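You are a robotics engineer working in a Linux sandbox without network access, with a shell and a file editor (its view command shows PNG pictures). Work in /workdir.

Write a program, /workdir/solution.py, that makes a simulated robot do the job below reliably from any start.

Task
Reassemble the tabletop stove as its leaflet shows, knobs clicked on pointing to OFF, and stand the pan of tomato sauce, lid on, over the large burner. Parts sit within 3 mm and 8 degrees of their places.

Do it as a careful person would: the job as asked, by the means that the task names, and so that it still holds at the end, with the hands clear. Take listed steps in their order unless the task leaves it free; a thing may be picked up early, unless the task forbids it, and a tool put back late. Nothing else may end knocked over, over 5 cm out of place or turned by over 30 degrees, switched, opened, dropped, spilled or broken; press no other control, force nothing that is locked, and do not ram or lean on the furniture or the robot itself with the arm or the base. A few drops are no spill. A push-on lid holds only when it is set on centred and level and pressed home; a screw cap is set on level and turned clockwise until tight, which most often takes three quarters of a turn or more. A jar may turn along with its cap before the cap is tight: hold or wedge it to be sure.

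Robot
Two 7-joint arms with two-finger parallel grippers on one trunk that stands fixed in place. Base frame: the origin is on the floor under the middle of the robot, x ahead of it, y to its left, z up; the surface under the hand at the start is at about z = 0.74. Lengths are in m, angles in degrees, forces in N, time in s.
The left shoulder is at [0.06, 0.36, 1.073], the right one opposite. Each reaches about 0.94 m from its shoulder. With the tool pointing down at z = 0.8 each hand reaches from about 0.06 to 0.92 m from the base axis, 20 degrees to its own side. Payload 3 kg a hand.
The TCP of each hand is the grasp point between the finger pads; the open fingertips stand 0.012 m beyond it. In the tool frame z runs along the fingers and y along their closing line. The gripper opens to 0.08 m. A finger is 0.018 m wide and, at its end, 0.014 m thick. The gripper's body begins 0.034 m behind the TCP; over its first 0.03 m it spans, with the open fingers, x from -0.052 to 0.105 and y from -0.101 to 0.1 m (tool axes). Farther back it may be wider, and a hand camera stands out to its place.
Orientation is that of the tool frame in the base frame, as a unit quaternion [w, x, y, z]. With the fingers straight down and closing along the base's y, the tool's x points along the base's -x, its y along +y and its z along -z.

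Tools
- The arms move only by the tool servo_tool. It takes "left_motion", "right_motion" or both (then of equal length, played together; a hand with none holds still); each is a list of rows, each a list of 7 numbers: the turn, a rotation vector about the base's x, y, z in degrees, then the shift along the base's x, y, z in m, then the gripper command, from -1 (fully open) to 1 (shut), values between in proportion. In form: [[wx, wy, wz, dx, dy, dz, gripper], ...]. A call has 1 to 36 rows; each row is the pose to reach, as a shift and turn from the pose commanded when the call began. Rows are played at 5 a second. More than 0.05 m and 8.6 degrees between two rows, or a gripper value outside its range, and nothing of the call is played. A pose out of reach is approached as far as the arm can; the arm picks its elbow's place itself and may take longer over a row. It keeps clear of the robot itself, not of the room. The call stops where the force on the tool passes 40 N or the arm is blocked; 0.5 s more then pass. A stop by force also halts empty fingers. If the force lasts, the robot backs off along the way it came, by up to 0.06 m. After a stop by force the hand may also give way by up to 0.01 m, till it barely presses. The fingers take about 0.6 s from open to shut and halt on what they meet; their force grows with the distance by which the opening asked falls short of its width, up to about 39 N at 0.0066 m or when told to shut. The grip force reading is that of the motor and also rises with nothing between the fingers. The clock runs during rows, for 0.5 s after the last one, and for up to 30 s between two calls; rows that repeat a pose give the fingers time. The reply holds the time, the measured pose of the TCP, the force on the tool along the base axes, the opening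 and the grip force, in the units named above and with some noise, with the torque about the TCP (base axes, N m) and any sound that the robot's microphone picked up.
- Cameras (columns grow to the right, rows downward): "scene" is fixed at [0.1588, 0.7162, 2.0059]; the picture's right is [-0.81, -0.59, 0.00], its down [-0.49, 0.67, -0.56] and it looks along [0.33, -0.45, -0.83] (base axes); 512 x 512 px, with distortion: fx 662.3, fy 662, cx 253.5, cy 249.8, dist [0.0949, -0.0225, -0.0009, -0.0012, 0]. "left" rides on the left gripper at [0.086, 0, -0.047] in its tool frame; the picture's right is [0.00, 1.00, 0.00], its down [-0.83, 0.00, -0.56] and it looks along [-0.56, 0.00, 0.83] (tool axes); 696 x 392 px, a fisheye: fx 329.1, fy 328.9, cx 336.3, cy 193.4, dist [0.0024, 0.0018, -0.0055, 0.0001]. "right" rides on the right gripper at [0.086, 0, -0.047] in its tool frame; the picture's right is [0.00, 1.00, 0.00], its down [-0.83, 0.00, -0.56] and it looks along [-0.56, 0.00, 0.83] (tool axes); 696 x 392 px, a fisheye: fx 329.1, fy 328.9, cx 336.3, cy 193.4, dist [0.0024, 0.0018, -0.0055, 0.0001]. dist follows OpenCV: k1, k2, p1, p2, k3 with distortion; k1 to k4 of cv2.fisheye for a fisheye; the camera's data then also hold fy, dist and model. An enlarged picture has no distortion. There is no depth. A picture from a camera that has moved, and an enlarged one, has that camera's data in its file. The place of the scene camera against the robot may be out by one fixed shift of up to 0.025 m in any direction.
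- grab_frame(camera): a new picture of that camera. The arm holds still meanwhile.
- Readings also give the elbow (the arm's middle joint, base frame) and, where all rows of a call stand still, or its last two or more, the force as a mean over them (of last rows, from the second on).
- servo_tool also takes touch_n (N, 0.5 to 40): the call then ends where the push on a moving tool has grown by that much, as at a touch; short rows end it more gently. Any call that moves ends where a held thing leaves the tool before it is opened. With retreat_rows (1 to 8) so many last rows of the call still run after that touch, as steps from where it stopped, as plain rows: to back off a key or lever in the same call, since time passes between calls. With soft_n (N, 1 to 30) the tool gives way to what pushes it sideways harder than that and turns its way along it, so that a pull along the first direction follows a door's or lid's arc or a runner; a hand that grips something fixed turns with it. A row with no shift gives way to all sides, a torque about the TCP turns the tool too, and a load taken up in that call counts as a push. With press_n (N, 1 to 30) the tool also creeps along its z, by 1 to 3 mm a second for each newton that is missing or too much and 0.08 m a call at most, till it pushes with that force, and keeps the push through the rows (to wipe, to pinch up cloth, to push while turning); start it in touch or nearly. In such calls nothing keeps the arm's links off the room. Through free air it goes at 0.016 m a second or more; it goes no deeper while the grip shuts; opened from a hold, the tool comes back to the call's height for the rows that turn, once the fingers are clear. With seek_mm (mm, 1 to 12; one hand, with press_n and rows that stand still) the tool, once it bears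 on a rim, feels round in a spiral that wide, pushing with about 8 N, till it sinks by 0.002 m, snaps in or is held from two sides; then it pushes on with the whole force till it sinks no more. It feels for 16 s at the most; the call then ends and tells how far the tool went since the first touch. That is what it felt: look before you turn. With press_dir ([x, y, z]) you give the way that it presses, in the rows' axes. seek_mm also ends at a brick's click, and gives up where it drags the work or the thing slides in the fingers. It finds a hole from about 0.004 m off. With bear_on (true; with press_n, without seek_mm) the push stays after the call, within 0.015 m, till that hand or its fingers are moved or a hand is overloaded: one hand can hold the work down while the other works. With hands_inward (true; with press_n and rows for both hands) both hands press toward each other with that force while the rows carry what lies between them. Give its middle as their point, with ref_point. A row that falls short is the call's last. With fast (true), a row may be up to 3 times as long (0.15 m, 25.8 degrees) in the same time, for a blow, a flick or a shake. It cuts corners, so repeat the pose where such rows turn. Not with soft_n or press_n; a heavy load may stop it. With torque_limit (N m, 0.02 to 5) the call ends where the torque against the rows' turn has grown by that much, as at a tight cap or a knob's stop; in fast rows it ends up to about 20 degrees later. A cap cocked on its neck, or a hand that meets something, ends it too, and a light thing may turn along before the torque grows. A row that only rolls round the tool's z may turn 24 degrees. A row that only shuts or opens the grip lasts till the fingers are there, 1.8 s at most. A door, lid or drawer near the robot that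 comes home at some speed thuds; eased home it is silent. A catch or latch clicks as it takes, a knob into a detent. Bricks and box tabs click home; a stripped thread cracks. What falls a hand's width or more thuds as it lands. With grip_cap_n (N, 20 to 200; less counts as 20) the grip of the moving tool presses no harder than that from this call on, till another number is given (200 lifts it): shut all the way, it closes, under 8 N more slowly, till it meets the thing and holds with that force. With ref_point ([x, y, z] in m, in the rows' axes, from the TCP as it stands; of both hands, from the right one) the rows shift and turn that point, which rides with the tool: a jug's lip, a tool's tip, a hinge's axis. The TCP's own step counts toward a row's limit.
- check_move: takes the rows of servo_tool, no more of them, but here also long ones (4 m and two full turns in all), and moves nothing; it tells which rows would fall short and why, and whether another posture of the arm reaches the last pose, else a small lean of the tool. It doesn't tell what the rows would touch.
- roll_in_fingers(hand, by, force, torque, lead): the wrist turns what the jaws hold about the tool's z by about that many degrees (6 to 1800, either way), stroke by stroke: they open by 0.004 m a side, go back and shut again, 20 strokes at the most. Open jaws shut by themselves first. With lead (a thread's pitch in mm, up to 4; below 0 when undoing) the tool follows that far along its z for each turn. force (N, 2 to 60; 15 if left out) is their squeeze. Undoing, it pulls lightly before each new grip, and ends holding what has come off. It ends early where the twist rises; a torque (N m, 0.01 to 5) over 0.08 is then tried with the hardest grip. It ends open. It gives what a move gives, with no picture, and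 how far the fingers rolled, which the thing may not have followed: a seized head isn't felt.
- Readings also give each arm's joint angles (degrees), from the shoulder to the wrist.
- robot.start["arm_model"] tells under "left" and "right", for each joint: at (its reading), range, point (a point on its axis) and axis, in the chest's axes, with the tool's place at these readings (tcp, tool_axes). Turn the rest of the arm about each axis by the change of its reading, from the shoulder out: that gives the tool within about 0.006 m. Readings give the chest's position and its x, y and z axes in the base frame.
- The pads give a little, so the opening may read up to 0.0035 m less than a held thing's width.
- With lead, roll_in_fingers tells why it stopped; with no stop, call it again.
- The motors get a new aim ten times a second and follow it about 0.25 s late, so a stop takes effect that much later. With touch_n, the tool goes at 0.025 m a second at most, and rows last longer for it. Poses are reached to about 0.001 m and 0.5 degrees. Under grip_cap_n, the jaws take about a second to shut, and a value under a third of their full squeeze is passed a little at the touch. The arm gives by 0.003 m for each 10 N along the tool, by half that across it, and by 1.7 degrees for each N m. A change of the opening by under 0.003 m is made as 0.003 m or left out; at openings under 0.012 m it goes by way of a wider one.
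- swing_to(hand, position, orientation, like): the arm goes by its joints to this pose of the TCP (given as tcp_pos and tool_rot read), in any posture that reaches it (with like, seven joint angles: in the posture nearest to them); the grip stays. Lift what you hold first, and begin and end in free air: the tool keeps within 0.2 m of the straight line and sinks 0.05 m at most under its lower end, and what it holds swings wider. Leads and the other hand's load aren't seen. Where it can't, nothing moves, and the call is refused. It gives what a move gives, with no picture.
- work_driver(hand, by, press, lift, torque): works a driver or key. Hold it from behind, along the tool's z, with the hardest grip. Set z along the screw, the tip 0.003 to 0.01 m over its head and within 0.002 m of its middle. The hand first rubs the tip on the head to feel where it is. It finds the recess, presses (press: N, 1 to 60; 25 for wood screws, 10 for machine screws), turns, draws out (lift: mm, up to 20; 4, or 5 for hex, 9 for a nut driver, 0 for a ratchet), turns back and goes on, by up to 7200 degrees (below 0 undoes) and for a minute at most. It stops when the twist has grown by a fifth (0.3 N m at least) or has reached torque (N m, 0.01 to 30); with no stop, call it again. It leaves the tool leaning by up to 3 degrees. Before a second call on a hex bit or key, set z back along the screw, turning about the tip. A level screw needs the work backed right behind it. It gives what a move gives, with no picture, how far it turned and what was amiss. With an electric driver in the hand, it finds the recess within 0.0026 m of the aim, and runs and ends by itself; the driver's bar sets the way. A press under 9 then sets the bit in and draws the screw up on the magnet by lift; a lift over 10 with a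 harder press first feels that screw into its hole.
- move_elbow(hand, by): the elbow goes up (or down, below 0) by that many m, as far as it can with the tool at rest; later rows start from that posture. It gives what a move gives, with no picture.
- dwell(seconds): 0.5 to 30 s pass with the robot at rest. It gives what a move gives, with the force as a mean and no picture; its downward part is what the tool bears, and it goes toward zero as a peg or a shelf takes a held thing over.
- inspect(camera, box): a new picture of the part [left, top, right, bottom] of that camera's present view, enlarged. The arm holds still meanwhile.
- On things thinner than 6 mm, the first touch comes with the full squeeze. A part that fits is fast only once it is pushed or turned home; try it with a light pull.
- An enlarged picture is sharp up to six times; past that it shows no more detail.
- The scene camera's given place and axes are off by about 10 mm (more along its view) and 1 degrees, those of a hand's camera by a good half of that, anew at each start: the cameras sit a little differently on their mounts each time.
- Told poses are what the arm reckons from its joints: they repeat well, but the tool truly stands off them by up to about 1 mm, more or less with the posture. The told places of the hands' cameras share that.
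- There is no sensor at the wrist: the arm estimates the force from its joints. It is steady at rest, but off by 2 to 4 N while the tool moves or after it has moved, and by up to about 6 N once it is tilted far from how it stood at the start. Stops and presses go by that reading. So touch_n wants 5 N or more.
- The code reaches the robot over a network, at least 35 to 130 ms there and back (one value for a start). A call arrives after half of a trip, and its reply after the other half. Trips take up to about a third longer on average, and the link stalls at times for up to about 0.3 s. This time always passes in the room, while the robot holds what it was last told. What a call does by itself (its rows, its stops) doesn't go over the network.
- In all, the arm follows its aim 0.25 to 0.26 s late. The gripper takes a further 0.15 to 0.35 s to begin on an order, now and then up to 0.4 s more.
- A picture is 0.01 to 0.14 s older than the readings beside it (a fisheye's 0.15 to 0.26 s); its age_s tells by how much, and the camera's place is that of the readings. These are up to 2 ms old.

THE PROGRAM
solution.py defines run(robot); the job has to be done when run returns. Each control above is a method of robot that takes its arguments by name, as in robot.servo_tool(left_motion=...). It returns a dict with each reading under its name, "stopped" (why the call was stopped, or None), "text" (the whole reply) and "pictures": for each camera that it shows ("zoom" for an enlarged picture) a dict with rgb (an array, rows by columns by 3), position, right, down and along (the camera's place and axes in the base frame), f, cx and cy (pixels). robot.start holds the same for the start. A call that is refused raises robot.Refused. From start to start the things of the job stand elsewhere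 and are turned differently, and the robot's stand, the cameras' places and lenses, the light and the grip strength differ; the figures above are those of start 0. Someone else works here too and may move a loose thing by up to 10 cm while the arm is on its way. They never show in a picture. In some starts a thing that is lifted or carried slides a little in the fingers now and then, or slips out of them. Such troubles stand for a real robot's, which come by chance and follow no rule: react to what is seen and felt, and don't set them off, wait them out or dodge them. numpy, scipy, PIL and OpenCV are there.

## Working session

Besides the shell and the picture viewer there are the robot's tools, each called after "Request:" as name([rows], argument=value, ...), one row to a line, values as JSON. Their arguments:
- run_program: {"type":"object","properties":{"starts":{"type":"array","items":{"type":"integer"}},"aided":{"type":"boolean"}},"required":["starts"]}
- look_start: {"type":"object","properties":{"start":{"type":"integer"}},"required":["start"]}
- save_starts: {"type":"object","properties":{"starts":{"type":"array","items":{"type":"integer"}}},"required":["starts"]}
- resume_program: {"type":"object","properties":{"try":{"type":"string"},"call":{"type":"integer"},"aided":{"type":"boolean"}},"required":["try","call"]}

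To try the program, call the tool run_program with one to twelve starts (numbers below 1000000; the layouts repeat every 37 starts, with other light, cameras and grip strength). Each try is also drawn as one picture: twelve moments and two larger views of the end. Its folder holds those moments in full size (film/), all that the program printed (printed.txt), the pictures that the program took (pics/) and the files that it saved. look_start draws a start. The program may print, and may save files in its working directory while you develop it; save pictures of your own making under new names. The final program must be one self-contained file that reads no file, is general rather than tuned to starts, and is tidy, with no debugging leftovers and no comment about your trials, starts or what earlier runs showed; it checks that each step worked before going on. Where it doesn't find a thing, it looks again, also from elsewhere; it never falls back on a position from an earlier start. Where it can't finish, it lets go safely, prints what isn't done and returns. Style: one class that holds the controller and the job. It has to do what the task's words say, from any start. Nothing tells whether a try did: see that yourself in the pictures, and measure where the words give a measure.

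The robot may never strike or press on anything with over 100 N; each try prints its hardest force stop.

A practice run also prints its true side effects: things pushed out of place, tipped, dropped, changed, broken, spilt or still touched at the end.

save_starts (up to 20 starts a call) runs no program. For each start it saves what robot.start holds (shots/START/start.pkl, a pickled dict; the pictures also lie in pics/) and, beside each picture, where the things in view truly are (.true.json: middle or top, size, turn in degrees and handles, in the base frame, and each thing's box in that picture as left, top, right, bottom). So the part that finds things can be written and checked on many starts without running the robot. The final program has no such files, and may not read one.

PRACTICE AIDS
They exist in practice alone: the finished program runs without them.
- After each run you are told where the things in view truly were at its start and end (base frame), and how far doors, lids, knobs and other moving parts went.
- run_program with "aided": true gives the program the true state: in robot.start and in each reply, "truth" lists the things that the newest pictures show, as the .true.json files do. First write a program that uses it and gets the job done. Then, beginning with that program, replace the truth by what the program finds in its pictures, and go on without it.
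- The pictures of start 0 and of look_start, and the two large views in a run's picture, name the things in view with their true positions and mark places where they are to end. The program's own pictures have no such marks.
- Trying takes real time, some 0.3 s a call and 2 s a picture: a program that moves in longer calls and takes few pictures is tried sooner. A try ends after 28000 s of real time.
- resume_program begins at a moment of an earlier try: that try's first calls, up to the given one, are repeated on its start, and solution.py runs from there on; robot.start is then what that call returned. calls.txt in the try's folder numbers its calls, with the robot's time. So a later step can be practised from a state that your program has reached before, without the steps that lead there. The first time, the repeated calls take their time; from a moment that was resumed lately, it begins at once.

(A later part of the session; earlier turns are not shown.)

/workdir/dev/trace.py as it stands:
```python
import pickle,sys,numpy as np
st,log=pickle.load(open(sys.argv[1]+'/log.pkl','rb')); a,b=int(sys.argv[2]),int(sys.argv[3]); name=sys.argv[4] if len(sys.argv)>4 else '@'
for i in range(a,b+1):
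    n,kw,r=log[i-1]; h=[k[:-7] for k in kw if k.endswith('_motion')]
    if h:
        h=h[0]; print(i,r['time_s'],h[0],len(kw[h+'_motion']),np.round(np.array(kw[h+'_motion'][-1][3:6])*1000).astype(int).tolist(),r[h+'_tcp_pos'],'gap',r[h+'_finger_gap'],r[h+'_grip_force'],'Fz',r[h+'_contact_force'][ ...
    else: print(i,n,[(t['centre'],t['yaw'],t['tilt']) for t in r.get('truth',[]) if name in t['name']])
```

```bash
cd /workdir; cat runs/026_start235/dbg.txt | sed -n 18,200p; cat runs/026_start235/printed.txt; ls runs/026_start235
```

```text
[40] found stand [540.3 213.2 740.    1.4   0. ] 0.87 0.34
[40] found pan [ 892.8 -444.3  739.4 -107.7    0. ] 0.6 0.22
[40] 86s tube [741.1  82.7 740.    0.    0. ] -> place left [-180.   -0.    0.] [  0.638   0.05    0.82  178.639  -0.      0.   ] 1.2
[42]    above [740.2  83.5 739.6  -0.    0. ] 0.75 81 
[43]    short 0.7 off [-0.1 -0.8] push 0.5
[44]    close [740.4  83.1 739.9  -0.    0.1] 0.89 81 off [-0.3 -0.3 -0.4]
[45]    gap 0.013 of 0.014
[50] TOPPLE [499.2 -42.8 862.6  92.5  42. ]
[50] TROUBLE toppled
[59] located tube [444.6  11.9 746.3 -31.3  89.6] 0.83
[59]    still tube False [ 0.1  0.  -0.5] 0.5 0.83 244
[59] clear tube [444.6  11.9 746.9 -31.3  89.6] 11.1
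[59] 158s tube [444.6  11.9 746.9 -31.3  89.6] -> away right [149.  40.  -0.] [  0.691  -0.299   0.807 140.    -50.      0.   ] 11.1
[63]    above [470.9  -3.1 747.  148.6  90.4] 0.83 82 
[64]    short -0.3 off [-0.5  0. ] push 0.5
[65]    close [470.8  -3.4 747.5 148.6  90.4] 0.85 82 off [-1.   0.1  0.3]
[67]    gap 0.0129 of 0.014
[72]    hold [-0.4  0.1 -0.8] [ 0.3 -4.3 -1.2] 0.8 52
[74]    short 1.1 off [ 0.8 -0. ] push 4.5
[78] clear tube [ 684.7 -293.2  790.   -40.     0. ] 0.6
[78] 212s tube [ 684.7 -293.2  790.   -40.     0. ] -> away right [-10.  -0.   0.] [  0.42   -0.26    0.766 -10.     -0.      0.   ] 0.6
[80]    above [ 685.1 -293.1  789.2  -40.     0. ] 0.8 81 
[81]    short 0.4 off [ 0.5 -0.3] push 1.9
[82]    close [ 684.7 -292.9  789.9  -40.     0.1] 0.91 81 off [-1.   0.3  0.3]
[84]    gap 0.0131 of 0.014
[88]    hold [-0.3  0.   0.2] [ 0.  -0.3  0. ] 0.91 52
[90]    short -0.4 off [-0.3 -0. ] push 1.6
[93] 241s tube [ 419.8 -260.   740.   -40.     0. ] -> place right [-20.  -0.   0.] [  0.631  -0.24    0.82  -21.361  -0.      0.   ] 1.2
[95]    above [ 420.1 -260.6  739.1  -40.     0. ] 0.8 81 
[96]    short 0.5 off [-0.2  0.3] push -0.1
[97]    close [ 419.6 -260.1  739.7  -40.     0.1] 0.93 81 off [-0.3  0.1  0.1]
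[98]    gap 0.0132 of 0.014
[102] TOPPLE [ 578.8 -236.1  864.2  -61.6   42. ]
[102] TROUBLE toppled
[104]    ! None thud, thud
[105]    ! None thud, thud
[111] located tube [635.3 -99.3 792.5  89.7  19.5] 0.5
[135] located tube [634.9 -97.  789.4  56.   12.6] 0.54
[141] located tube [ 480.5 -559.3  756.4   40.    87.8] 0.66
[141]    still lid False [-0.7  0.2  0.2] 0.3 0.84 675
[141]    still knob False [-0.6  1.2 -0.1] 0.4 0.9 305
[141]    still knob False [-0.8  0.9 -0.4] 0.4 0.91 329
[141]    still knob False [-0.8  0.9 -0.4] 0.1 0.92 336
[141]    still tube False [ 0.2  0.1 -0. ] 0.3 0.69 164
[141] clear tube [ 480.5 -559.3  756.4   40.    87.8] 13.5
[141] 351s tube [ 480.5 -559.3  756.4   40.    87.8] -> away right [40. 38. -0.] [  0.516  -0.301   0.807  70.    -50.      0.   ] 13.5
[143]    above [ 480.  -560.2  756.5   41.1   87.8] 0.7 66 
[144]    short 0.4 off [-0.3  0.2] push -0.8
[145]    close [ 479.8 -559.9  757.4   39.8   87.8] 0.64 64 off [-0.3 -0.3  0.5]
[146]    gap 0.0112 of 0.014
[150]    hold [-0.7  0.1 -0.3] [ 0.  -8.2  0.9] 0.79 51
[152]    ! the force on the tool changed by as much as w None
[152]    short 3.7 off [-1.2 -0.6] push -0.1
[156] unwind [-110.3, 11.2, 140.6, 127.1, -7.9, 61.4, 34.8]
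[157]     to [2.1, -9.4, 25.4, 127.1, 4.7, 61.2, 25.1]
[163]    still knob False [-0.6  0.9 -0.3] 0.7 0.92 328
[163]    still tube False [-1.2 -0.4  0.4] 0.4 0.4 243
[163] located tube [ 517.2 -289.4  790.9 -161.4    6.3] 0.51
[187] located tube [634.1 -98.4 789.9  62.3  28.8] 0.62
[193] located tube [ 561.4 -334.9  768.5   89.5   41. ] 0.38
[199] located tube [ 857.1 -299.2  743.3   -7.4   61.5] 0.57
[205] located tube [ 853.9 -535.9  779.8  -19.4   51.7] 0.38
[211] located tube [633.1 -94.5 794.3 -12.6   5.6] 0.28
[212] unwind [-38.2, -19.1, 62.3, 126.3, 18.6, 63.9, 14.4]
[213]     to [3.4, -9.3, 24.3, 127.0, 4.0, 61.3, 25.5]
[219] located tube [875.8  53.3 740.7  -5.2  45.7] 0.34
[227] located tube [ 578.7  439.6  741.7 -171.4   71.6] 0.49
[233] located tube [729.8 433.5 752.8 145.7  90.7] 0.53
[233] TROUBLE cannot find the tube
[240] located tube [ 518.6 -291.5  788.6  161.9   10.9] 0.51
[246] located tube [ 518.5 -291.7  790.8  165.1    9.6] 0.49
[250] found tube [767.  505.3 739.9   0.    0. ] 0.73 0.27
[250] 678s tube [784.2 -48.3 740.   -0.    0. ] -> place right [-10.  -0.   0.] [  0.631  -0.24    0.82  -11.361  -0.      0.   ] 1.6
[252]    above [785.6 -48.4 739.5  -0.    0. ] 0.77 81 
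[253]    short 0.4 off [-0.2  0.7] push 0.3
[254]    close [784.7 -48.1 740.3   0.    0.1] 0.9 81 off [-0.6 -0.6  0.4]
[256]    gap 0.0131 of 0.014
[260]    hold [-0.1  0.1 -0.2] [-0.  -0.2  0. ] 0.9 53
[260]    base [0.5 0.3 0.2] 0.83 264
[262]    hold [-0.3  0.   0.1] [0.2 0.5 0. ] 0.86 53
[262]    base [ 0.1 -0.  -0.1] 0.81 491
[264]    short 0.2 off [0.1 0.1] push 3.4
[268]    base [-0.1  0.  -0.1] 0.8 237
[268]    CHECK tube [-0.2  0.2  0.1] [0.2 0.6 0. ] 0.89 61
[274]    still knob False [-1.   0.8 -0.2] 0.2 0.9 327
[274]    still knob False [-1.   0.9 -0.3] 0.3 0.91 307
[274]    still tube True [-0.1 -0.6  0. ] 0.7 0.81 183
[280]    still knob False [-0.8  1.  -0.3] 0.3 0.92 326
[280]    still tube True [-0.1 -0.2  0.2] 0.4 0.81 183
[280] 727s tube [801.5  89.4 740.    0.    0. ] -> place left [-150.   12.    0.] [   0.635   -0.095    0.822 -151.424   12.033    0.013] 1.3
[283]    above [800.8  89.6 739.5  -0.    0. ] 0.84 81 
[284]    short 0.3 off [-0.   0.1] push 0.6
[285]    close [800.9  89.7 739.8  -0.    0. ] 0.95 81 off [-0.1  0.1  0. ]
[286]    gap 0.0131 of 0.014
[290] TOPPLE [ 690.6   16.   864.2 -173.5   42. ]
[290] TROUBLE toppled
[299] located tube [686.2 -38.8 796.   17.4  89.6] 0.85
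[299]    still tube False [-0.   0.1 -0. ] 0.2 0.86 215
[299] clear tube [686.2 -38.8 796.   17.4  89.6] 10.7
[299] 766s tube [686.2 -38.8 796.   17.4  89.6] -> away left [ 17. -20.   0.] [ 0.7    0.11   0.815 60.    70.     0.   ] 10.7
[301]    above [ 715.9  -30.   795.3 -163.2   90.4] 0.85 77 
[302]    short -0.6 off [-0.4 -0. ] push 1.3
[303]    close [ 714.7  -29.9  796.3 -162.4   90.1] 0.77 79 off [-0.1  0.2  1.9]
[305]    gap 0.0126 of 0.014
[310]    hold [-0.   0.1 -0.5] [ 0.1  0.  -0.1] 0.62 54
[312]    short -0.2 off [-0.2 -0.2] push 5.4
[315] clear tube [693.7 100.5 790.   60.    0. ] 0.6
[315] 806s tube [693.7 100.5 790.   60.    0. ] -> away left [-160.   -0.    0.] [   0.42     0.06     0.766 -160.      -0.       0.   ] 0.6
[318]    above [694.1 101.3 789.2  60.    0. ] 0.8 81 
[319]    short 0.6 off [0.3 0.6] push 2.0
[320]    close [694.4 101.4 790.3  60.    0. ] 0.91 81 off [0.2 0.5 0.5]
[321]    gap 0.0131 of 0.014
[326]    hold [-0.   0.1 -0.1] [ 0.  -0.3  0. ] 0.93 52
[328]    short -0.1 off [ 0.6 -0.5] push 4.4
[331] 840s tube [420.7  59.6 740.   60.    0. ] -> place left [10. -0.  0.] [ 0.635 -0.095  0.82   8.576 -0.035 -0.001] 1.2
[334]    above [420.3  59.8 739.3  60.    0. ] 0.82 81 
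[335]    short 0.6 off [ 0.  -0.1] push 2.2
[336]    close [419.9  59.8 740.1  60.    0.1] 0.93 81 off [-0.4  0.1  0.2]
[337]    gap 0.0131 of 0.014
[341]    hold [ 0.2  0.1 -0.4] [-0.1 -0.2 -0. ] 0.86 52
[341]    base [-0.9 -0.2 -0.1] 0.86 287
[343]    hold [-0.1  0.1  0.1] [0.3 0.3 0. ] 0.85 52
[343]    base [0.1 0.  0.1] 0.8 537
[345]    short 0.2 off [ 0.3 -0.2] push 3.8
[349]    base [-0.1 -0.1  0.1] 0.83 266
[349]    CHECK tube [-0.1  0.1  0.1] [0.4 0.2 0. ] 0.88 61
[349] 871s tube [767.  505.3 740.   -0.    0. ] -> place left [40.  8.  0.] [ 0.638  0.05   0.821 38.682  7.974 -0.017] 2.0
[352]    gone tube 81 0.34
[352] TROUBLE something has been moved
[361] located tube [597.8 505.3 741.5  84.2  75.6] 0.5
[385] located tube [756.4 422.4 751.7 160.9  88.6] 0.63
[385]    still stand False [-0.5  0.1  0.1] 0.0 0.93 1323
[385]    still medium crown False [-0.4 -0.1  0. ] 0.1 0.76 908
[385]    still large crown False [-0.2 -0.1  0.1] 0.2 0.74 1031
[385]    still tube False [0.1 0.1 0.1] 0.5 0.6 129
[385] clear tube [756.4 422.4 751.7 160.9  88.6] inf
[385] clear small crown [735.5 429.5 740.   46.2   0. ] 0.8
[385] 962s small crown [735.5 429.5 740.   46.2   0. ] -> away left [-4. -0.  0.] [ 0.42   0.34   0.754 -3.782 -0.     0.   ] 0.8
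[388]    above [735.2 429.3 739.9  45.7   0. ] 0.75 231 
[389]    short 0.4 off [-0.3 -0.3] push 1.3
[390]    close [735.  429.3 740.1  45.9   0.1] 0.74 221 off [ 0.1  0.4 -0.2]
[391]    gap 0.039 of 0.04
[396]    hold [-0.3  0.1 -0.1] [-0.3  0.4 -0.7] 0.75 214
[398]    ! the force on the tool changed by as much as w None
[398]    short -0.1 off [-0.2  0.5] push 0.7
[407]    still large crown False [ 0.1  0.1 -0.2] 0.0 0.74 998
[407]    still tube False [-1.2  0.4  0.2] 1.6 0.07 246
[407] located tube [578.4 531.7 728.  -17.2  55.1] 0.59
[431] located tube [845.3 194.7 762.5 -16.8  44.5] 0.42
[437] located tube [ 579.4  438.6  743.4 -168.9   69.2] 0.46
[443] located tube [881.9 114.8 743.9 -96.1  81.9] 0.36
[449] located tube [638.1  47.  800.8  -2.4  31.8] 0.27
[456] located tube [ 857.3 -299.1  742.7   -7.7   61.2] 0.58
[462] located tube [ 517.6 -289.5  791.1 -168.8    8.7] 0.51
[468] located tube [ 856.8 -538.   781.   -17.4   47.4] 0.31
[474] located tube [ 511.8 -461.3  756.9  161.1   78.9] 0.38
[474] TROUBLE cannot find the tube
[481] located tube [664.  506.6 752.1  83.5  71.3] 0.49
[487] located tube [597.4 506.3 740.6  82.6  72.4] 0.49
[497] unwind [-57.2, -41.2, 73.0, 123.8, 40.5, 75.0, -2.0]
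[498]     to [2.8, -9.1, 24.9, 126.5, 4.2, 61.8, 24.9]
[513] located tube [ 805.6  265.5  777.3 -130.4   60.9] 0.4
[519] located tube [ 579.4  438.4  741.2 -175.    71.8] 0.44
[520] unwind [-55.1, -46.6, 54.2, 140.6, 37.4, 75.0, -22.7]
[521]     to [4.4, -25.6, 3.9, 143.3, 1.6, 62.5, 7.5]
[527] located tube [876.9 108.3 743.3   7.6  37.9] 0.32
[533] located tube [ 636.9 -128.5  825.4  105.1   80.5] 0.24
[540] located tube [ 857.7 -299.6  742.8   -7.3   59.1] 0.57
[546] located tube [ 506.9 -275.1  795.9  -18.8   67.7] 0.43
[547] unwind [-27.8, -14.4, 53.3, 126.7, 13.4, 62.5, 18.7]
[548]     to [3.1, -9.2, 24.4, 127.0, 4.7, 61.3, 25.4]
[554] located tube [ 688.6 -338.4  770.2   87.8   42.2] 0.4
[560] located tube [ 552.7 -336.4  769.2   88.4   41.6] 0.4
[560] TROUBLE cannot find the tube
[568] located tube [577.8 509.5 748.2  23.7  37.9] 0.48
[574] located tube [581.3 522.3 721.7 -13.2  42.6] 0.63
[574]    still large crown False [-0.5 -0.2 -0.3] 0.3 0.78 888
[574] clear tube [581.3 522.3 744.6 -13.2  42.6] inf
[574] TROUBLE there is no way to carry the tube
[580] located tube [ 667.1  511.9  717.7 -105.4   31.2] 0.49
[592] unwind [-36.6, -18.1, 60.9, 126.4, 17.9, 63.7, 14.9]
[593]     to [3.9, -9.3, 23.8, 127.0, 4.5, 61.2, 25.1]
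[606] located tube [554.6 155.6 736.5 -91.7  61.6] 0.52
Setback: toppled.
Setback: toppled.
Setback: cannot find the tube.
Setback: toppled.
Setback: something has been moved.
Setback: cannot find the tube.
Setback: cannot find the tube.
Setback: there is no way to carry the tube.
Setback: something has been moved.
Setback: something is in the way of the tube.
Not done. Still to be fitted: tube, large crown, medium crown, small crown, large cap, medium cap, small cap, knob, knob, knob, stand, stand, stand, pan, lid.
calls.txt
dbg.txt
film
film.png
loc_111_tube.pkl
loc_135_tube.pkl
loc_141_tube.pkl
loc_163_tube.pkl
loc_187_tube.pkl
loc_193_tube.pkl
loc_199_tube.pkl
loc_205_tube.pkl
loc_211_tube.pkl
loc_219_tube.pkl
loc_227_tube.pkl
loc_233_tube.pkl
loc_240_tube.pkl
loc_246_tube.pkl
loc_299_tube.pkl
loc_361_tube.pkl
loc_385_tube.pkl
loc_407_tube.pkl
loc_431_tube.pkl
loc_437_tube.pkl
loc_443_tube.pkl
loc_449_tube.pkl
loc_456_tube.pkl
loc_462_tube.pkl
loc_468_tube.pkl
loc_474_tube.pkl
loc_481_tube.pkl
loc_487_tube.pkl
loc_513_tube.pkl
loc_519_tube.pkl
loc_527_tube.pkl
loc_533_tube.pkl
loc_540_tube.pkl
loc_546_tube.pkl
loc_554_tube.pkl
loc_560_tube.pkl
loc_568_tube.pkl
loc_574_tube.pkl
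loc_580_tube.pkl
loc_59_tube.pkl
loc_606_tube.pkl
loc_612_tube.pkl
loc_618_tube.pkl
loc_624_tube.pkl
loc_631_tube.pkl
loc_637_tube.pkl
loc_643_knob.pkl
loc_643_tube.pkl
loc_649_knob.pkl
loc_664_knob.pkl
loc_689_knob.pkl
loc_695_knob.pkl
loc_701_knob.pkl
loc_707_knob.pkl
loc_714_knob.pkl
log.pkl
pics
printed.txt
solution.py
```

```bash
cd /workdir; cat src/d_find.py; python dev/trace.py runs/026_start233 133 146
```

```text
# ---------------------------------------------------------------- finding things

COLOURS = ("grey", "dark", "pale", "brass", "red")

# What gives each kind away from above: a ring of a colour, with its height and radii in mm, and the least score.
LOOKS = {"tube": ("brass", 14, 0, 6, 0.25), "knob": ("dark", 11, 0, 16, 0.25), "stand": ("dark", 4, 53, 61, 0.18),
         "pan": ("red", 21, 0, 62, 0.12), "lid": ("grey", 7, 62, 72, 0.35),
         **{f"{size} crown": ("pale", 14, 8, r, 0.17) for size, (r, _) in SIZES.items()},
         **{f"{size} cap": ("dark", 8, 0, r, 0.35) for size, (r, _) in SIZES.items()}}
SYMMETRY = {"knob": 360, "stand": 90, "pan": 360, **{f"{size} crown": 360 for size in SIZES}}  # the others are round


def least_found(kind):
    """The share of its outline that a part shows at the least, where it truly is."""
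    return 0.52 if "crown" in kind else 0.68 if kind == "knob" else 0.62


def colours(values, wood):
    """From 0 to 1, how much of each colour a picture's values have, against those of the bare table."""
    bright, warm, red = np.moveaxis(values - wood, -1, 0)
    grey, dim, red = ramp(-warm, 0.15, 0.4), ramp(-bright, 0.35, 0.65), ramp(red, 0.35, 0.6)
    return dict(zip(COLOURS, (grey, grey * dim, grey * (1 - dim), ramp(warm, 0.12, 0.4) * (1 - red), red)))


def top_view(view, height, corner, shape, cell, shapes=()):
    """The picture laid out on a level plane, x down its rows, and how well it shows each place there."""
    points = np.dstack([*(np.reshape(corner, (2, 1, 1)) + cell * np.indices(shape)), np.full(shape, height)])
    hidden = np.zeros(view.image.shape[:2], np.uint8)
    for solids, pose, rim in [*((*shape, 7) for shape in shapes), (view.fingers, view.hand, 41)]:
        own = np.zeros_like(hidden)
        for solid in solids:
            cv2.fillConvexPoly(own, cv2.convexHull(project(view, apply(pose, edges([solid])[0])).astype(np.int32)), 1)
        hidden |= cv2.dilate(own, np.ones((rim, rim)))
    pixels = project(view, points).astype(np.float32)
    shown = in_picture(view, pixels) & (cv2.remap(hidden, pixels[..., 0], pixels[..., 1], cv2.INTER_NEAREST) == 0)
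    steepness = unit(view.camera[:3, 3] - points)[..., 2]
    values = sample(view, points, 0.5 * cell / pixel_size(view, np.r_[view.camera[:2, 3], height]))
    return values, (shown * (steepness > 0.35) * steepness ** 4).astype(np.float32)


def spot_stove(view):
    """The likeliest pose of the stove in a view: a pale top with three dark burners on the wood."""
    cell, corner, height = 5 * MM, np.array([0.2, -0.65]), TABLE + STOVE_HEIGHT
    image, shown = top_view(view, height, corner, (160, 230), cell)
    image[shown == 0] = np.median(image[shown > 0], 0)
    grid = np.dstack([*(np.indices((111, 111)) - 55) * cell, np.zeros((111, 111))])
    best = Record(score=-1)
    for yaw in np.arange(-45, 46, 3):
        x, y, _ = np.moveaxis(apply(frame(yaw=-yaw), grid), -1, 0) / MM
        beyond = np.maximum(abs(x) - 105, abs(y) - 220)
        burner = np.min([np.hypot(x - BURNER_X, y - at) for _, at in SIZES.values()], 0)
        patterns = [(1, beyond > 0, beyond < 35), (0, np.digitize(burner, (23, 52)), beyond < -5)]
        score = sum(cv2.matchTemplate(np.ascontiguousarray(image[..., channel]), pattern.astype(np.float32),
                                      cv2.TM_CCOEFF_NORMED, mask=mask.astype(np.float32)).clip(-1, 1)
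                    for channel, pattern, mask in patterns)
        peak = np.unravel_index(np.nan_to_num(score, nan=-1).argmax(), score.shape)
        if score[peak] > best.score:
            best = Record(score=score[peak], pose=frame(*corner + cell * np.add(peak, 55), height, yaw))
    return best.pose


def table_colours(view, height, shapes):
    """Maps of the colours that a view shows at a height over the table, and of how well it shows them."""
    values, shown = top_view(view, TABLE + height, MAP_CORNER, MAP_SHAPE, CELL, shapes)
    seen = values[shown > 0]
    counts, bins = np.histogram(seen[:, 1], np.arange(0.5, 1.5, 0.05))
    wood = np.median(seen[abs(seen[:, 1] - bins[counts.argmax()]) < 0.15], 0)
    return colours(values, wood), shown


def hints(views, kind, shapes, count, level=0.0):
    """The places on the table, or at a level over it, that look most like a kind of part, with their scores from 0 to 1."""
    colour, height, inner, outer, _ = LOOKS[kind]
    maps = [table_colours(view, level + height * MM, shapes) for view in views]
    shown = sum(weights for _, weights in maps)
    likeness = sum(found[colour] * weights for found, weights in maps) / (shown + 1e-6)
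    around = max(outer + 10, 36)
    cells = np.arange(-around, around + 1, CELL / MM)
    radius = np.hypot(cells[:, None], cells)
    score, found = np.zeros(MAP_SHAPE, np.float32), []
    for weight, low, high in ((1, inner, outer), (-2, outer + 2, around), (-0.7, inner - 10, inner - 2)):
        kernel = ((low <= radius) & (radius <= high)).astype(np.float32)
        kernel /= max(kernel.sum(), 1)
        score += weight * cv2.filter2D(likeness, -1, kernel) / np.maximum(cv2.filter2D(np.sign(shown), -1, kernel), 0.6)
    for _ in range(count):
        peak = np.unravel_index(score.argmax(), score.shape)
        if score[peak] > 0.2:
            found.append((score[peak], MAP_CORNER + CELL * np.array(peak)))
        cv2.circle(score, peak[::-1], int((outer + 6) * MM / CELL), 0, -1)
    return found


def clutter(views, shapes):
    """A map of the heights of whatever else is on the table.

    Small things are taken to be low; large ones, like a leaflet, to lean back from their near edge.
    """
    maps = [table_colours(view, 4 * MM, shapes) for view in views]
    foreign = np.array([np.where(shown > 0, found["grey"] + found["brass"] + found["red"], np.nan) for found, shown in maps])
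    y = MAP_CORNER[1] + CELL * np.arange(MAP_SHAPE[1])
    taken = np.uint8((np.fmin.reduce(foreign) > 0.5) & (y > COUNTER_Y + 0.03))
    taken = cv2.morphologyEx(taken, cv2.MORPH_OPEN, np.ones((3, 3)))
    large = cv2.morphologyEx(cv2.morphologyEx(taken, cv2.MORPH_CLOSE, np.ones((7, 7))), cv2.MORPH_OPEN, np.ones((25, 50)))
    depth = np.cumsum(np.maximum.accumulate(large), axis=0) * CELL
    return np.maximum(taken * CLUTTER_HEIGHT, np.minimum(depth * LEAFLET_SLOPE, LEAFLET_HEIGHT))


def settle(views, kind, pose, others, reach=8 * MM):
    """Fit a part that stands within reach of a pose, however it is turned."""
    solids = SHAPES[kind]
    round_part = [solid for solid in solids if solid.radius]
    pose = best_shift(views, round_part, pose, reach, others)
    if kind in SYMMETRY:
        pose = fit(views, round_part, pose, others=others, reaches=(2.5, 1.5)).pose
        pose = best_turn(views, solids, pose, np.arange(0, SYMMETRY[kind], 2 if kind == "pan" else 5), others)
    return fit(views, solids, pose, others=others)


def best_views(views, point, shapes, count=3):
    """The nearest of the views that show a point."""
    def shows(view):
        eye = view.camera[:3, 3]
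        return in_picture(view, project(view, point)) and all(
            first_hit(solids, apply(inv(pose), eye), apply(inv(pose), point[None]))[0] > norm(point - eye)
            for solids, pose in [(view.fingers, view.hand), *shapes])
    return sorted(filter(shows, views), key=lambda view: norm(point - view.camera[:3, 3]))[:count]


def strange_edges(view, point, shapes):
    """A map of the edges in a view that the known shapes do not explain, each as a vector of twice its angle."""
    scale = MM / pixel_size(view, point)
    down, right = np.gradient(2 * scale * cv2.GaussianBlur(view.image, (0, 0), 0.6 * scale), axis=(0, 1))
    field = np.dstack([(right ** 2 - down ** 2).sum(-1), (2 * right * down).sum(-1)])
    field = (field / (norm(field, axis=-1, keepdims=True) + 0.2 ** 2)).astype(np.float32)
    for solids, pose in shapes:
        for pixel in project(view, outline(view, solids, pose)[0]).astype(int):
            cv2.circle(field, pixel.tolist(), int(1.8 * scale + 1), 0, -1)
    return field


def edge_match(views, fields, solids, poses):
    """For each pose, how well the edges of a shape line up with those in the fields, all of them alike."""
    points, tangents, _ = edges(solids)
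    body, chosen = solids[0], np.linspace(0, len(points) - 1, 64).astype(int)
    points, tangents = apply(poses, points[chosen]), tangents[chosen] @ np.swapaxes(poses[:, :3, :3], 1, 2)
    levels = np.linspace(*body.z, int(8 * np.ptp(body.z) / body.radius))
    axis, middles = poses[:, None, :3, 2], apply(poses, np.outer(levels, UP))
    tangents = np.hstack([tangents, axis.repeat(len(levels), 1)])
    score = np.zeros(len(poses))
    for view, field in zip(views, fields):
        flanks = middles + body.radius * (-1) ** np.arange(len(levels))[:, None] * unit(np.cross(axis, middles - view.camera[:3, 3]))
        starts = np.hstack([points, flanks]).astype(np.float32)
        pixels = project(view, starts).astype(np.float32)
        x, y = np.moveaxis(unit(project(view, starts + MM * tangents) - pixels), -1, 0)
        seen = cv2.remap(field, pixels[..., 0], pixels[..., 1], cv2.INTER_NEAREST)
        score += np.sqrt((seen[..., 0] * (y * y - x * x) - seen[..., 1] * 2 * x * y).mean(1).clip(0))
    return score


def fit_anyhow(views, kind, poses, shapes):
    """Fit a part that lies near one of these poses; it counts as found as far as the worst view of it agrees."""
    solids = SHAPES[kind]
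    body = [solid for solid in solids if solid.radius or kind == "knob"]

    def others(pose):
        return [shape for shape in shapes if shape[0] is STOVE or norm((shape[1] - pose)[:3, 3]) < 0.15]

    def agreement(solids, pose):
        singles = [fit([view], solids, pose, IN_HAND, others(pose), reaches=(0.7,)) for view in views]
        shares = [single.found for single in singles if single.points > 30]
        return (np.mean(shares) + min(shares)) / 2 if len(shares) > 1 else 0

    poses = [fit(views, body, pose, ANYHOW, others(pose)).pose for pose in poses]
    pose = max(poses, key=lambda pose: agreement(body, pose))
    if len(solids) == 1 and tilt_of(pose) > 90:
        pose = upended(*solids, pose)
    pose = best_turn(views, solids, pose, np.arange(0, SYMMETRY.get(kind, 1), 5), others(pose))
    pose = fit(views, solids, pose, ANYHOW, others(pose)).pose
    if kind not in SYMMETRY:
        pose = frame(*pose[:3, 3], np.degrees(np.arctan2(pose[1, 2], pose[0, 2])), tilt_of(pose))
    return Record(pose=pose, found=agreement(solids, pose))


def locate(views, kind, point, shapes, seats, reach=0.13):
    """Fit a part that has come to rest, however it lies: round a point, on one of its seats, or where its colour shows."""
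    solids, random = SHAPES[kind], np.random.default_rng(0)
    heights, points = np.maximum(footprints(shapes), TABLE), skin(solids, 0.015)
    steps, size = np.array([4, 3, 2.5, 2, 1.5, 1.2, 1, 0.8]) * MM, np.ptp(points, axis=0).max() / 2
    sharp = [strange_edges(view, point, shapes) for view in views]
    fields = [[cv2.GaussianBlur(field, (0, 0), 0.6 * step / pixel_size(view, point)) for view, field in zip(views, sharp)]
              for step in steps]

    def dropped(middle, reach, count, tilts):
        x, y = middle[:2, None] + random.uniform(-reach, reach, (2, count))
        bearing, turn = random.uniform(0, 360, (2, count))
        poses = frame(x, y, 0, bearing, random.uniform(*tilts, count)) @ frame(yaw=turn)
        placed = apply(poses, points)
        poses[:, 2, 3] = (heights_under(heights, placed) - placed[..., 2]).max(1)
        return poses[np.argsort(-edge_match(views, fields[0], solids, poses))[:40]]

    def shaken(poses):
        for step, blurred in zip(steps, fields):
            shakes = random.normal(0, step, (6, len(poses), 30)) * np.r_[0, np.ones(29)]
            tries = poses[:, None] @ frame(*shakes[:3], *np.degrees(shakes[3:] / size))
            score = edge_match(views, blurred, solids, tries.reshape(-1, 4, 4)).reshape(-1, 30)
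            poses = tries[np.arange(len(poses)), score.argmax(1)][np.argsort(-score.max(1))[:int(0.72 * len(poses)) + 1]]
        return poses[:8]

    ranges = ((0, 0), (0, 10), (5, 20), (15, 30), (25, 50), (40, 90), (90, 90), (90, 180))
    groups = [shaken(np.vstack([dropped(point, reach, 10000, tilts) for tilts in ranges]))]
    groups += [[seat, *shaken(dropped(seat[:3, 3], 0.02, 2000, (0, 25)))] for seat in seats]
    if size < 0.02:
        spots = [spot for level in (0, STOVE_HEIGHT) for _, spot in hints(views, kind, shapes, 3, level)
                 if norm(spot - point[:2]) < 0.22]
        groups += [shaken(dropped(spot, 0.025, 4000, tilts)) for spot in spots for tilts in ((0, 0), (90, 90))]
    return max((fit_anyhow(views, kind, poses, shapes) for poses in groups), key=lambda found: found.found)
133 inspect []
134 313.8 l 1 [0, 0, -1] [0.8064, 0.0907, 0.7551] gap 0.037 0.0 Fz 3.7  
135 315.6 l 3 [0, 0, 0] [0.8064, 0.0905, 0.7551] gap 0.0297 37.4 Fz 3.5  
136 316.6 l 2 [0, 0, 20] [0.8065, 0.0912, 0.7737] gap 0.0297 38.4 Fz -0.9  
137 317.8 l 2 [0, 0, 45] [0.8063, 0.0904, 0.8182] gap 0.0297 38.0 Fz -0.3  
138 321.2 l 14 [-402, 90, 0] [0.4041, 0.1804, 0.8195] gap 0.0297 38.4 Fz -1.2  
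139 322.6 l 4 [0, 0, -50] [0.4042, 0.1804, 0.7689] gap 0.0297 38.3 Fz 0.5  
140 inspect []
141 323.7 l 1 [0, -1, -4] [0.4053, 0.1795, 0.7651] gap 0.0297 38.3 Fz -0.6  
142 325.9 l 9 [-1, 0, -12] [0.4043, 0.1795, 0.7552] gap 0.0297 38.1 Fz -0.3 stopped in row 9 (left hand): the force on the tool passed i 
143 327.3 l 3 [0, 0, 0] [0.4042, 0.1794, 0.7551] gap 0.038 0.1 Fz -0.1  
144 328.5 l 3 [0, 0, 20] [0.4043, 0.1796, 0.7751] gap 0.038 0.0 Fz -0.3  
145 329.9 l 4 [0, 0, 50] [0.4042, 0.1796, 0.8254] gap 0.038 0.1 Fz -0.9  
146 337.3 l 17 [73, 200, 122] [0.4773, 0.3805, 0.9477] gap 0.038 0.0 Fz -0.1  
```

```bash
cd /workdir; grep -h "located" runs/02[0-6]*/dbg.txt runs/01*/dbg.txt | grep -v "^$" | awk '{print}' | wc -l; for d in runs/0[12]*; do if [ "$d" != runs/026_start235 ]; then grep -H "located" $d/dbg.txt 2>/dev/null | sed 's/runs.//; s/.dbg.txt:/ /'; fi; done | awk '{k=$4; if ($5 !~ /^\[/) k=$4" "$5; print k, $NF, $1, $2}' | sort | awk '{printf "%s; ", $0} END {print ""}' | fold -w 200 | head -60; cat src/c_room.py; cat dev/t_loc3.py | head -60
```

```text
601
knob 0.23 018_start109 [470]; knob 0.23 018_start109 [547]; knob 0.27 018_start109 [520]; knob 0.28 018_start113 [346]; knob 0.29 018_start113 [358]; knob 0.3 018_start109 [540]; knob 0.31 018_start10
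9 [573]; knob 0.32 018_start109 [712]; knob 0.32 018_start113 [364]; knob 0.34 018_start109 [724]; knob 0.34 018_start113 [521]; knob 0.35 018_start109 [532]; knob 0.36 018_start109 [495]; knob 0.38 0
18_start109 [681]; knob 0.39 018_start109 [501]; knob 0.39 018_start109 [598]; knob 0.39 018_start109 [687]; knob 0.39 018_start109 [718]; knob 0.39 018_start113 [339]; knob 0.4 018_start109 [604]; kn
ob 0.4 018_start113 [544]; knob 0.41 018_start113 [333]; knob 0.42 018_start109 [526]; knob 0.42 018_start113 [506]; knob 0.42 018_start113 [550]; knob 0.44 018_start113 [327]; knob 0.45 018_start109 
[507]; knob 0.47 018_start109 [610]; knob 0.47 018_start113 [474]; knob 0.48 018_start109 [657]; knob 0.49 018_start109 [699]; knob 0.49 018_start109 [706]; knob 0.49 018_start113 [352]; knob 0.49 018
_start113 [370]; knob 0.49 018_start113 [528]; knob 0.49 018_start113 [537]; knob 0.5 018_start109 [693]; knob 0.5 018_start113 [498]; knob 0.51 018_start113 [296]; knob 0.53 018_start113 [282]; knob 
0.54 018_start113 [321]; knob 0.55 018_start109 [513]; knob 0.55 018_start113 [515]; knob 0.57 018_start109 [626]; knob 0.63 018_start109 [651]; knob 0.64 018_start109 [620]; knob 0.65 018_start113 [5
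89]; knob 0.77 018_start113 [556]; knob 0.83 018_start114 [454]; knob 0.84 018_start114 [431]; knob 0.86 018_start114 [519]; knob 0.87 018_start114 [408]; knob 0.88 018_start113 [595]; knob 0.95 023_s
tart212 [522]; large cap 0.83 019_start109 [305]; large cap 0.85 023_start211 [478]; large cap 0.87 024_start214 [248]; large cap 0.93 020_start203 [285]; large crown 0.74 021_start211 [848]; large cr
own 0.77 018_start109 [181]; large crown 0.78 020_start203 [122]; large crown 1009 017_start106 [117]; large crown 1020 017_start103 [128]; large crown 1045 017_start101 [119]; large crown 1048 017_st
art105 [136]; lid 0.81 020_start206 [430]; lid 0.85 024_start219 [418]; lid 0.85 024_start219 [435]; lid 723 017_start105 [642]; lid 767 017_start105 [612]; lid 779 017_start105 [675]; lid 785 017_sta
rt105 [694]; medium cap 0.83 018_start114 [268]; medium cap 0.93 020_start200 [243]; medium cap 264 017_start105 [283]; medium cap 271 017_start101 [363]; medium cap 272 017_start101 [363]; medium cap
 304 017_start106 [315]; medium cap 304 017_start106 [342]; medium crown 0.62 018_start109 [246]; medium crown 0.72 021_start211 [826]; medium crown 0.72 023_start212 [351]; medium crown 0.73 018_star
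t109 [280]; medium crown 0.82 019_start109 [212]; medium crown 118 017_start101 [845]; medium crown 259 017_start106 [633]; medium crown 278 017_start106 [413]; medium crown 279 017_start104 [168]; me
dium crown 293 017_start101 [417]; medium crown 322 017_start106 [749]; medium crown 327 017_start101 [425]; medium crown 372 017_start106 [614]; medium crown 373 017_start104 [183]; medium crown 374 
017_start101 [606]; medium crown 385 017_start106 [472]; medium crown 405 017_start101 [574]; medium crown 417 017_start101 [533]; medium crown 419 017_start101 [561]; medium crown 420 017_start104 [1
38]; medium crown 430 017_start101 [433]; medium crown 441 017_start106 [509]; medium crown 445 017_start101 [758]; medium crown 457 017_start101 [618]; medium crown 457 017_start106 [620]; medium cro
wn 461 017_start101 [792]; medium crown 461 017_start104 [199]; medium crown 466 017_start101 [817]; medium crown 469 017_start101 [580]; medium crown 472 017_start104 [207]; medium crown 472 017_star
t106 [570]; medium crown 483 017_start101 [475]; medium crown 486 017_start101 [704]; medium crown 487 017_start106 [626]; medium crown 490 017_start106 [608]; medium crown 490 017_start106 [651]; med
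ium crown 492 017_start106 [405]; medium crown 495 017_start101 [506]; medium crown 503 017_start106 [478]; medium crown 504 017_start101 [401]; medium crown 506 017_start106 [787]; medium crown 508 0
17_start101 [722]; medium crown 508 017_start101 [783]; medium crown 508 017_start104 [162]; medium crown 510 017_start106 [736]; medium crown 523 017_start101 [494]; medium crown 529 017_start101 [64
3]; medium crown 530 017_start106 [427]; medium crown 531 017_start106 [491]; medium crown 533 017_start101 [746]; medium crown 544 017_start104 [191]; medium crown 546 017_start106 [755]; medium crow
n 549 017_start101 [481]; medium crown 549 017_start101 [481]; medium crown 555 017_start101 [710]; medium crown 559 017_start101 [439]; medium crown 561 017_start106 [542]; medium crown 562 017_start
101 [716]; medium crown 562 017_start106 [442]; medium crown 565 017_start106 [761]; medium crown 570 017_start106 [436]; medium crown 571 017_start101 [675]; medium crown 572 017_start101 [500]; medi
um crown 575 017_start101 [469]; medium crown 582 017_start106 [576]; medium crown 583 017_start106 [800]; medium crown 584 017_start106 [484]; medium crown 587 017_start106 [497]; medium crown 587 01
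7_start106 [724]; medium crown 590 017_start106 [503]; medium crown 592 017_start101 [553]; medium crown 592 017_start101 [631]; medium crown 593 017_start104 [175]; medium crown 594 017_start101 [409
]; medium crown 595 017_start106 [639]; medium crown 597 017_start101 [624]; medium crown 600 017_start101 [545]; medium crown 600 017_start106 [421]; medium crown 606 017_start101 [696]; medium crown
 607 017_start101 [681]; medium crown 611 017_start106 [536]; medium crown 616 017_start106 [582]; medium crown 624 017_start101 [771]; medium crown 627 017_start106 [645]; medium crown 629 017_start1
01 [363]; medium crown 629 017_start101 [388]; medium crown 632 017_start101 [463]; medium crown 634 017_start106 [466]; medium crown 634 017_start106 [556]; medium crown 634 017_start106 [793]; mediu
m crown 641 017_start101 [752]; medium crown 643 017_start101 [777]; medium crown 648 017_start101 [637]; medium crown 651 017_start101 [567]; medium crown 658 017_start101 [837]; medium crown 661 017
_start106 [730]; medium crown 670 017_start101 [539]; medium crown 670 017_start101 [764]; medium crown 677 017_start106 [188]; medium crown 682 017_start101 [488]; medium crown 684 017_start101 [612]
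; medium crown 688 017_start106 [564]; medium crown 691 017_start101 [649]; medium crown 711 017_start101 [394]; medium crown 732 017_start101 [823]; medium crown 734 017_start106 [364]; medium crown 
757 017_start106 [718]; medium crown 768 017_start106 [397]; medium crown 877 017_start101 [239]; medium crown 879 017_start101 [687]; medium crown 883 017_start101 [291]; medium crown 887 017_start10
6 [743]; medium crown 890 017_start106 [389]; medium crown 894 017_start101 [272]; medium crown 901 017_start101 [204]; medium crown 907 017_start101 [222]; medium crown 910 017_start101 [829]; medium
 crown 913 017_start106 [548]; small cap 0.87 019_start109 [267]; small cap 0.9 021_start211 [817]; small cap 0.9 021_start211 [817]; small cap 0.95 019_start113 [210]; small cap 0.95 021_start211 [82
6]; small cap 0.96 018_start113 [190]; small cap 180 017_start105 [319]; small cap 194 017_start105 [337]; small cap 198 017_start103 [287]; small cap 224 017_start103 [329]; small cap 225 017_start10
2 [223]; small cap 247 017_start103 [320]; small cap 248 017_start103 [312]; small cap 274 017_start103 [275]; small crown 0.37 022_start212 [437]; small crown 0.43 022_start212 [445]; small crown 0.5
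2 022_start212 [261]; small crown 0.56 022_start212 [451]; small crown 0.56 022_start212 [451]; small crown 0.73 021_start211 [817]; small crown 0.74 021_start212 [224]; small crown 0.74 022_start211 
[518]; small crown 175 017_start102 [1018]; small crown 202 017_start102 [345]; small crown 210 017_start102 [686]; small crown 230 017_start102 [824]; small crown 273 017_start102 [772]; small crown 
278 017_start102 [357]; small crown 282 017_start102 [741]; small crown 282 017_start102 [760]; small crown 289 017_start102 [464]; small crown 294 017_start102 [546]; small crown 297 017_start102 [62
3]; small crown 312 017_start102 [912]; small crown 325 017_start102 [963]; small crown 328 017_start102 [1049]; small crown 338 017_start102 [957]; small crown 344 017_start102 [363]; small crown 352
 017_start102 [1129]; small crown 352 017_start102 [571]; small crown 355 017_start102 [976]; small crown 358 017_start102 [711]; small crown 365 017_start102 [988]; small crown 370 017_start102 [900]
; small crown 372 017_start102 [635]; small crown 375 017_start102 [268]; small crown 379 017_start102 [1012]; small crown 379 017_start102 [680]; small crown 380 017_start102 [595]; small crown 387 0
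17_start102 [434]; small crown 393 017_start102 [248]; small crown 397 017_start102 [495]; small crown 399 017_start102 [1037]; small crown 405 017_start102 [705]; small crown 408 017_start102 [668]; 
small crown 413 017_start102 [849]; small crown 414 017_start102 [893]; small crown 415 017_start102 [879]; small crown 417 017_start102 [1030]; small crown 417 017_start102 [601]; small crown 418 017
_start102 [476]; small crown 420 017_start102 [920]; small crown 425 017_start102 [674]; small crown 426 017_start102 [503]; small crown 428 017_start102 [470]; small crown 432 017_start102 [565]; sma
ll crown 433 017_start102 [1103]; small crown 436 017_start102 [428]; small crown 440 017_start102 [766]; small crown 441 017_start102 [351]; small crown 442 017_start102 [951]; small crown 443 017_st
art102 [534]; small crown 443 017_start102 [735]; small crown 446 017_start102 [396]; small crown 447 017_start102 [1024]; small crown 447 017_start102 [843]; small crown 449 017_start102 [293]; small
 crown 449 017_start102 [693]; small crown 450 017_start102 [332]; small crown 450 017_start102 [747]; small crown 451 017_start102 [699]; small crown 453 017_start102 [287]; small crown 458 017_start
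102 [254]; small crown 458 017_start102 [390]; small crown 461 017_start102 [338]; small crown 462 017_start102 [629]; small crown 463 017_start102 [540]; small crown 463 017_start102 [753]; small cro
wn 471 017_start102 [1089]; small crown 472 017_start102 [281]; small crown 473 017_start102 [402]; small crown 478 017_start102 [616]; small crown 478 017_start102 [811]; small crown 479 017_start102
 [528]; small crown 481 017_start102 [458]; small crown 486 017_start102 [873]; small crown 490 017_start102 [317]; small crown 491 017_start102 [1095]; small crown 491 017_start102 [409]; small crown
 492 017_start102 [422]; small crown 492 017_start102 [559]; small crown 495 017_start102 [1117]; small crown 497 017_start102 [1083]; small crown 499 017_start102 [805]; small crown 501 017_start102 
[323]; small crown 503 017_start102 [1123]; small crown 507 017_start102 [780]; small crown 508 017_start102 [837]; small crown 512 017_start102 [261]; small crown 516 017_start102 [610]; small crown 
518 017_start102 [887]; small crown 519 017_start102 [483]; small crown 520 017_start102 [1111]; small crown 520 017_start102 [831]; small crown 521 017_start102 [275]; small crown 521 017_start102 [4
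16]; small crown 522 017_start102 [945]; small crown 524 017_start102 [553]; small crown 527 017_start102 [643]; small crown 530 017_start102 [982]; small crown 537 017_start102 [906]; small crown 539
 017_start102 [817]; small crown 545 017_start102 [1058]; small crown 563 017_start102 [970]; small crown 570 017_start102 [1043]; small crown 581 017_start102 [489]; small crown 701 017_start103 [234
]; small crown 739 017_start106 [245]; small crown 742 017_start105 [228]; small crown 755 017_start106 [226]; stand 0.89 018_start114 [408]; stand 0.92 024_start217 [369]; stand 0.93 024_start223 [34
9]; stand 1466 017_start105 [523]; tube 0 018_start131 [152]; tube 0.29 018_start110 [258]; tube 0.29 018_start110 [347]; tube 0.29 018_start110 [457]; tube 0.31 018_start110 [547]; tube 0.33 018_star
t110 [284]; tube 0.33 018_start110 [438]; tube 0.33 018_start112 [114]; tube 0.33 018_start112 [156]; tube 0.33 018_start112 [170]; tube 0.34 018_start110 [432]; tube 0.34 018_start112 [100]; tube 0.3


# ---------------------------------------------------------------- keeping clear

CELL = 2 * MM
MAP_CORNER, MAP_SHAPE = np.array([0.3, -0.72]), (395, 730)
MARGINS = np.array([2, 4, 7, 11, 18]) * MM
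COUNTER_Y, COUNTER_TOP, WALL_X = -0.675, 0.92, 1.07
LEAFLET_SLOPE, LEAFLET_HEIGHT, CLUTTER_HEIGHT = 2.15, 0.29, 0.025
BOWS = (0, 0.05, 0.1, 0.17, 0.25, 0.33, -0.1)
TURN_STRETCHES = ((0, 1), (0.15, 0.85), (0.3, 0.7), (0.1, 0.6), (0.4, 0.9))
LEAN_STRETCHES = ((0, 1), (0.25, 0.75))


def footprints(shapes):
    """A map of the heights that the shapes reach."""
    heights = np.zeros(MAP_SHAPE, np.float32)
    pieces = [apply(pose, edges([solid], spacing=6 * MM)[0] if solid.radius else skin([solid], 1.0))
              for solids, pose in shapes for solid in solids]
    for piece in sorted(pieces, key=lambda points: points[:, 2].max()):
        corners = np.round((piece[:, 1::-1] - MAP_CORNER[::-1]) / CELL * 16).astype(np.int32)
        cv2.fillConvexPoly(heights, cv2.convexHull(corners), float(piece[:, 2].max()), shift=4)
    return heights


def relief(shapes, clutter):
    """Maps of the height of all that stands on and by the table, one grown by each of the margins."""
    x, y = MAP_CORNER[:, None, None] + CELL * np.indices(MAP_SHAPE)
    heights = np.max([footprints(shapes), (TABLE + clutter) * (clutter > 0), COUNTER_TOP * (y < COUNTER_Y), 2 * (x > WALL_X)], 0)
    cells = np.arange(-9, 10) * CELL
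    return [cv2.dilate(heights.astype(np.float32), np.uint8(np.hypot(cells[:, None], cells) <= margin + 1e-6)) + 0.7 * margin
            for margin in MARGINS]


def cells_under(points):
    """The indices into a flattened map of the cells that the points lie over."""
    rows, columns = (np.clip(np.rint((points[..., i] - MAP_CORNER[i]) / CELL), 0, MAP_SHAPE[i] - 1) for i in (0, 1))
    return (rows * MAP_SHAPE[1] + columns).astype(int)


def heights_under(heights, points):
    return heights.take(cells_under(points))


def clearance(maps, poses, points):
    """For each pose, the widest margin that all its points keep; 0 if they keep none."""
    kept = np.zeros(len(poses))
    for batch in np.array_split(np.arange(len(poses)), len(poses) * len(points) // 50000 + 1):
        placed = apply(poses[batch], points)
        cells, z = cells_under(placed), placed[..., 2]
        for margin, heights in zip(MARGINS, maps):
            kept[batch[(z > heights.take(cells)).all(1)]] = margin
    return kept


def routes(hand, start, goal, maps, points):
    """Ways between two stances: up, over everything, down. Each leg is an array of stances.

    The ways bow toward the shoulder by different amounts, and turn and lean the hand over different stretches.
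    """
    along = np.linspace(0, 1, 41)[:, None]
    for leaning, turning, bow in product(LEAN_STRETCHES, TURN_STRETCHES, BOWS):
        over = start + (goal - start) * np.c_[along, along, along, ramp(along, *turning), ramp(along, *leaning), along]
        over[:, :2] -= bow * np.sin(np.pi * along) * unit(over[:, :2] - SHOULDERS[hand][:2])
        placed = apply(frame_of(over), points)
        floor = np.maximum(heights_under(maps[-1], placed), TABLE + 0.015)
        needed = over[:, 2] + (floor - placed[..., 2]).max(1)
        over[:, 2] = np.linspace(max(start[2], needed.max()), max(goal[2], needed.max()), len(over))
        legs = [np.linspace(start, over[0], 5), over, np.linspace(over[-1], goal, 5)]
        slack = posture(hand, frame_of(np.vstack(legs))).slack
        short = min(0.5, slack[0], slack[-1]) - slack.min()
        cost = 10 * max(short, 0) + abs(bow) + 2 * max(needed.max() - 0.93, 0) - 0.1 * (np.ptp(turning) + np.ptp(leaning) - 2)
        yield Record(legs=legs, cost=cost, reachable=slack.min() > min(LEAST_SLACK, slack[0] - 0.1))


def best_route(*request):
    found = []
    for route in routes(*request):
        found.append(route)
        if len(found) % len(BOWS) == 0 and min(route.cost for route in found) < 0.5:
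            break
    return min(found, key=lambda route: route.cost)
from t_loc import *
for a in sys.argv[1:]:
    d,cs=a.split(':')
    for f,V,kind,point,shapes,L in dumps('runs/'+d):
        if f.split('_')[-2] in cs.split(','):
            t0=time.time(); r=locate(V,kind,point,shapes,[]); print(f[9:],point[:2],round(r.found,2),show(r.pose@frame(z=0.0146 if kind=='tube' else 0.012)).round(0),f'{time.time()-t0:.0f}s',flush=True)
            cv2.imwrite(f'/tmp/loc_{d}_{f.split("_")[-2]}.png',mont([draw(v,[(SHAPES[kind],r.pose)]) for v in V],3,0.7))
```

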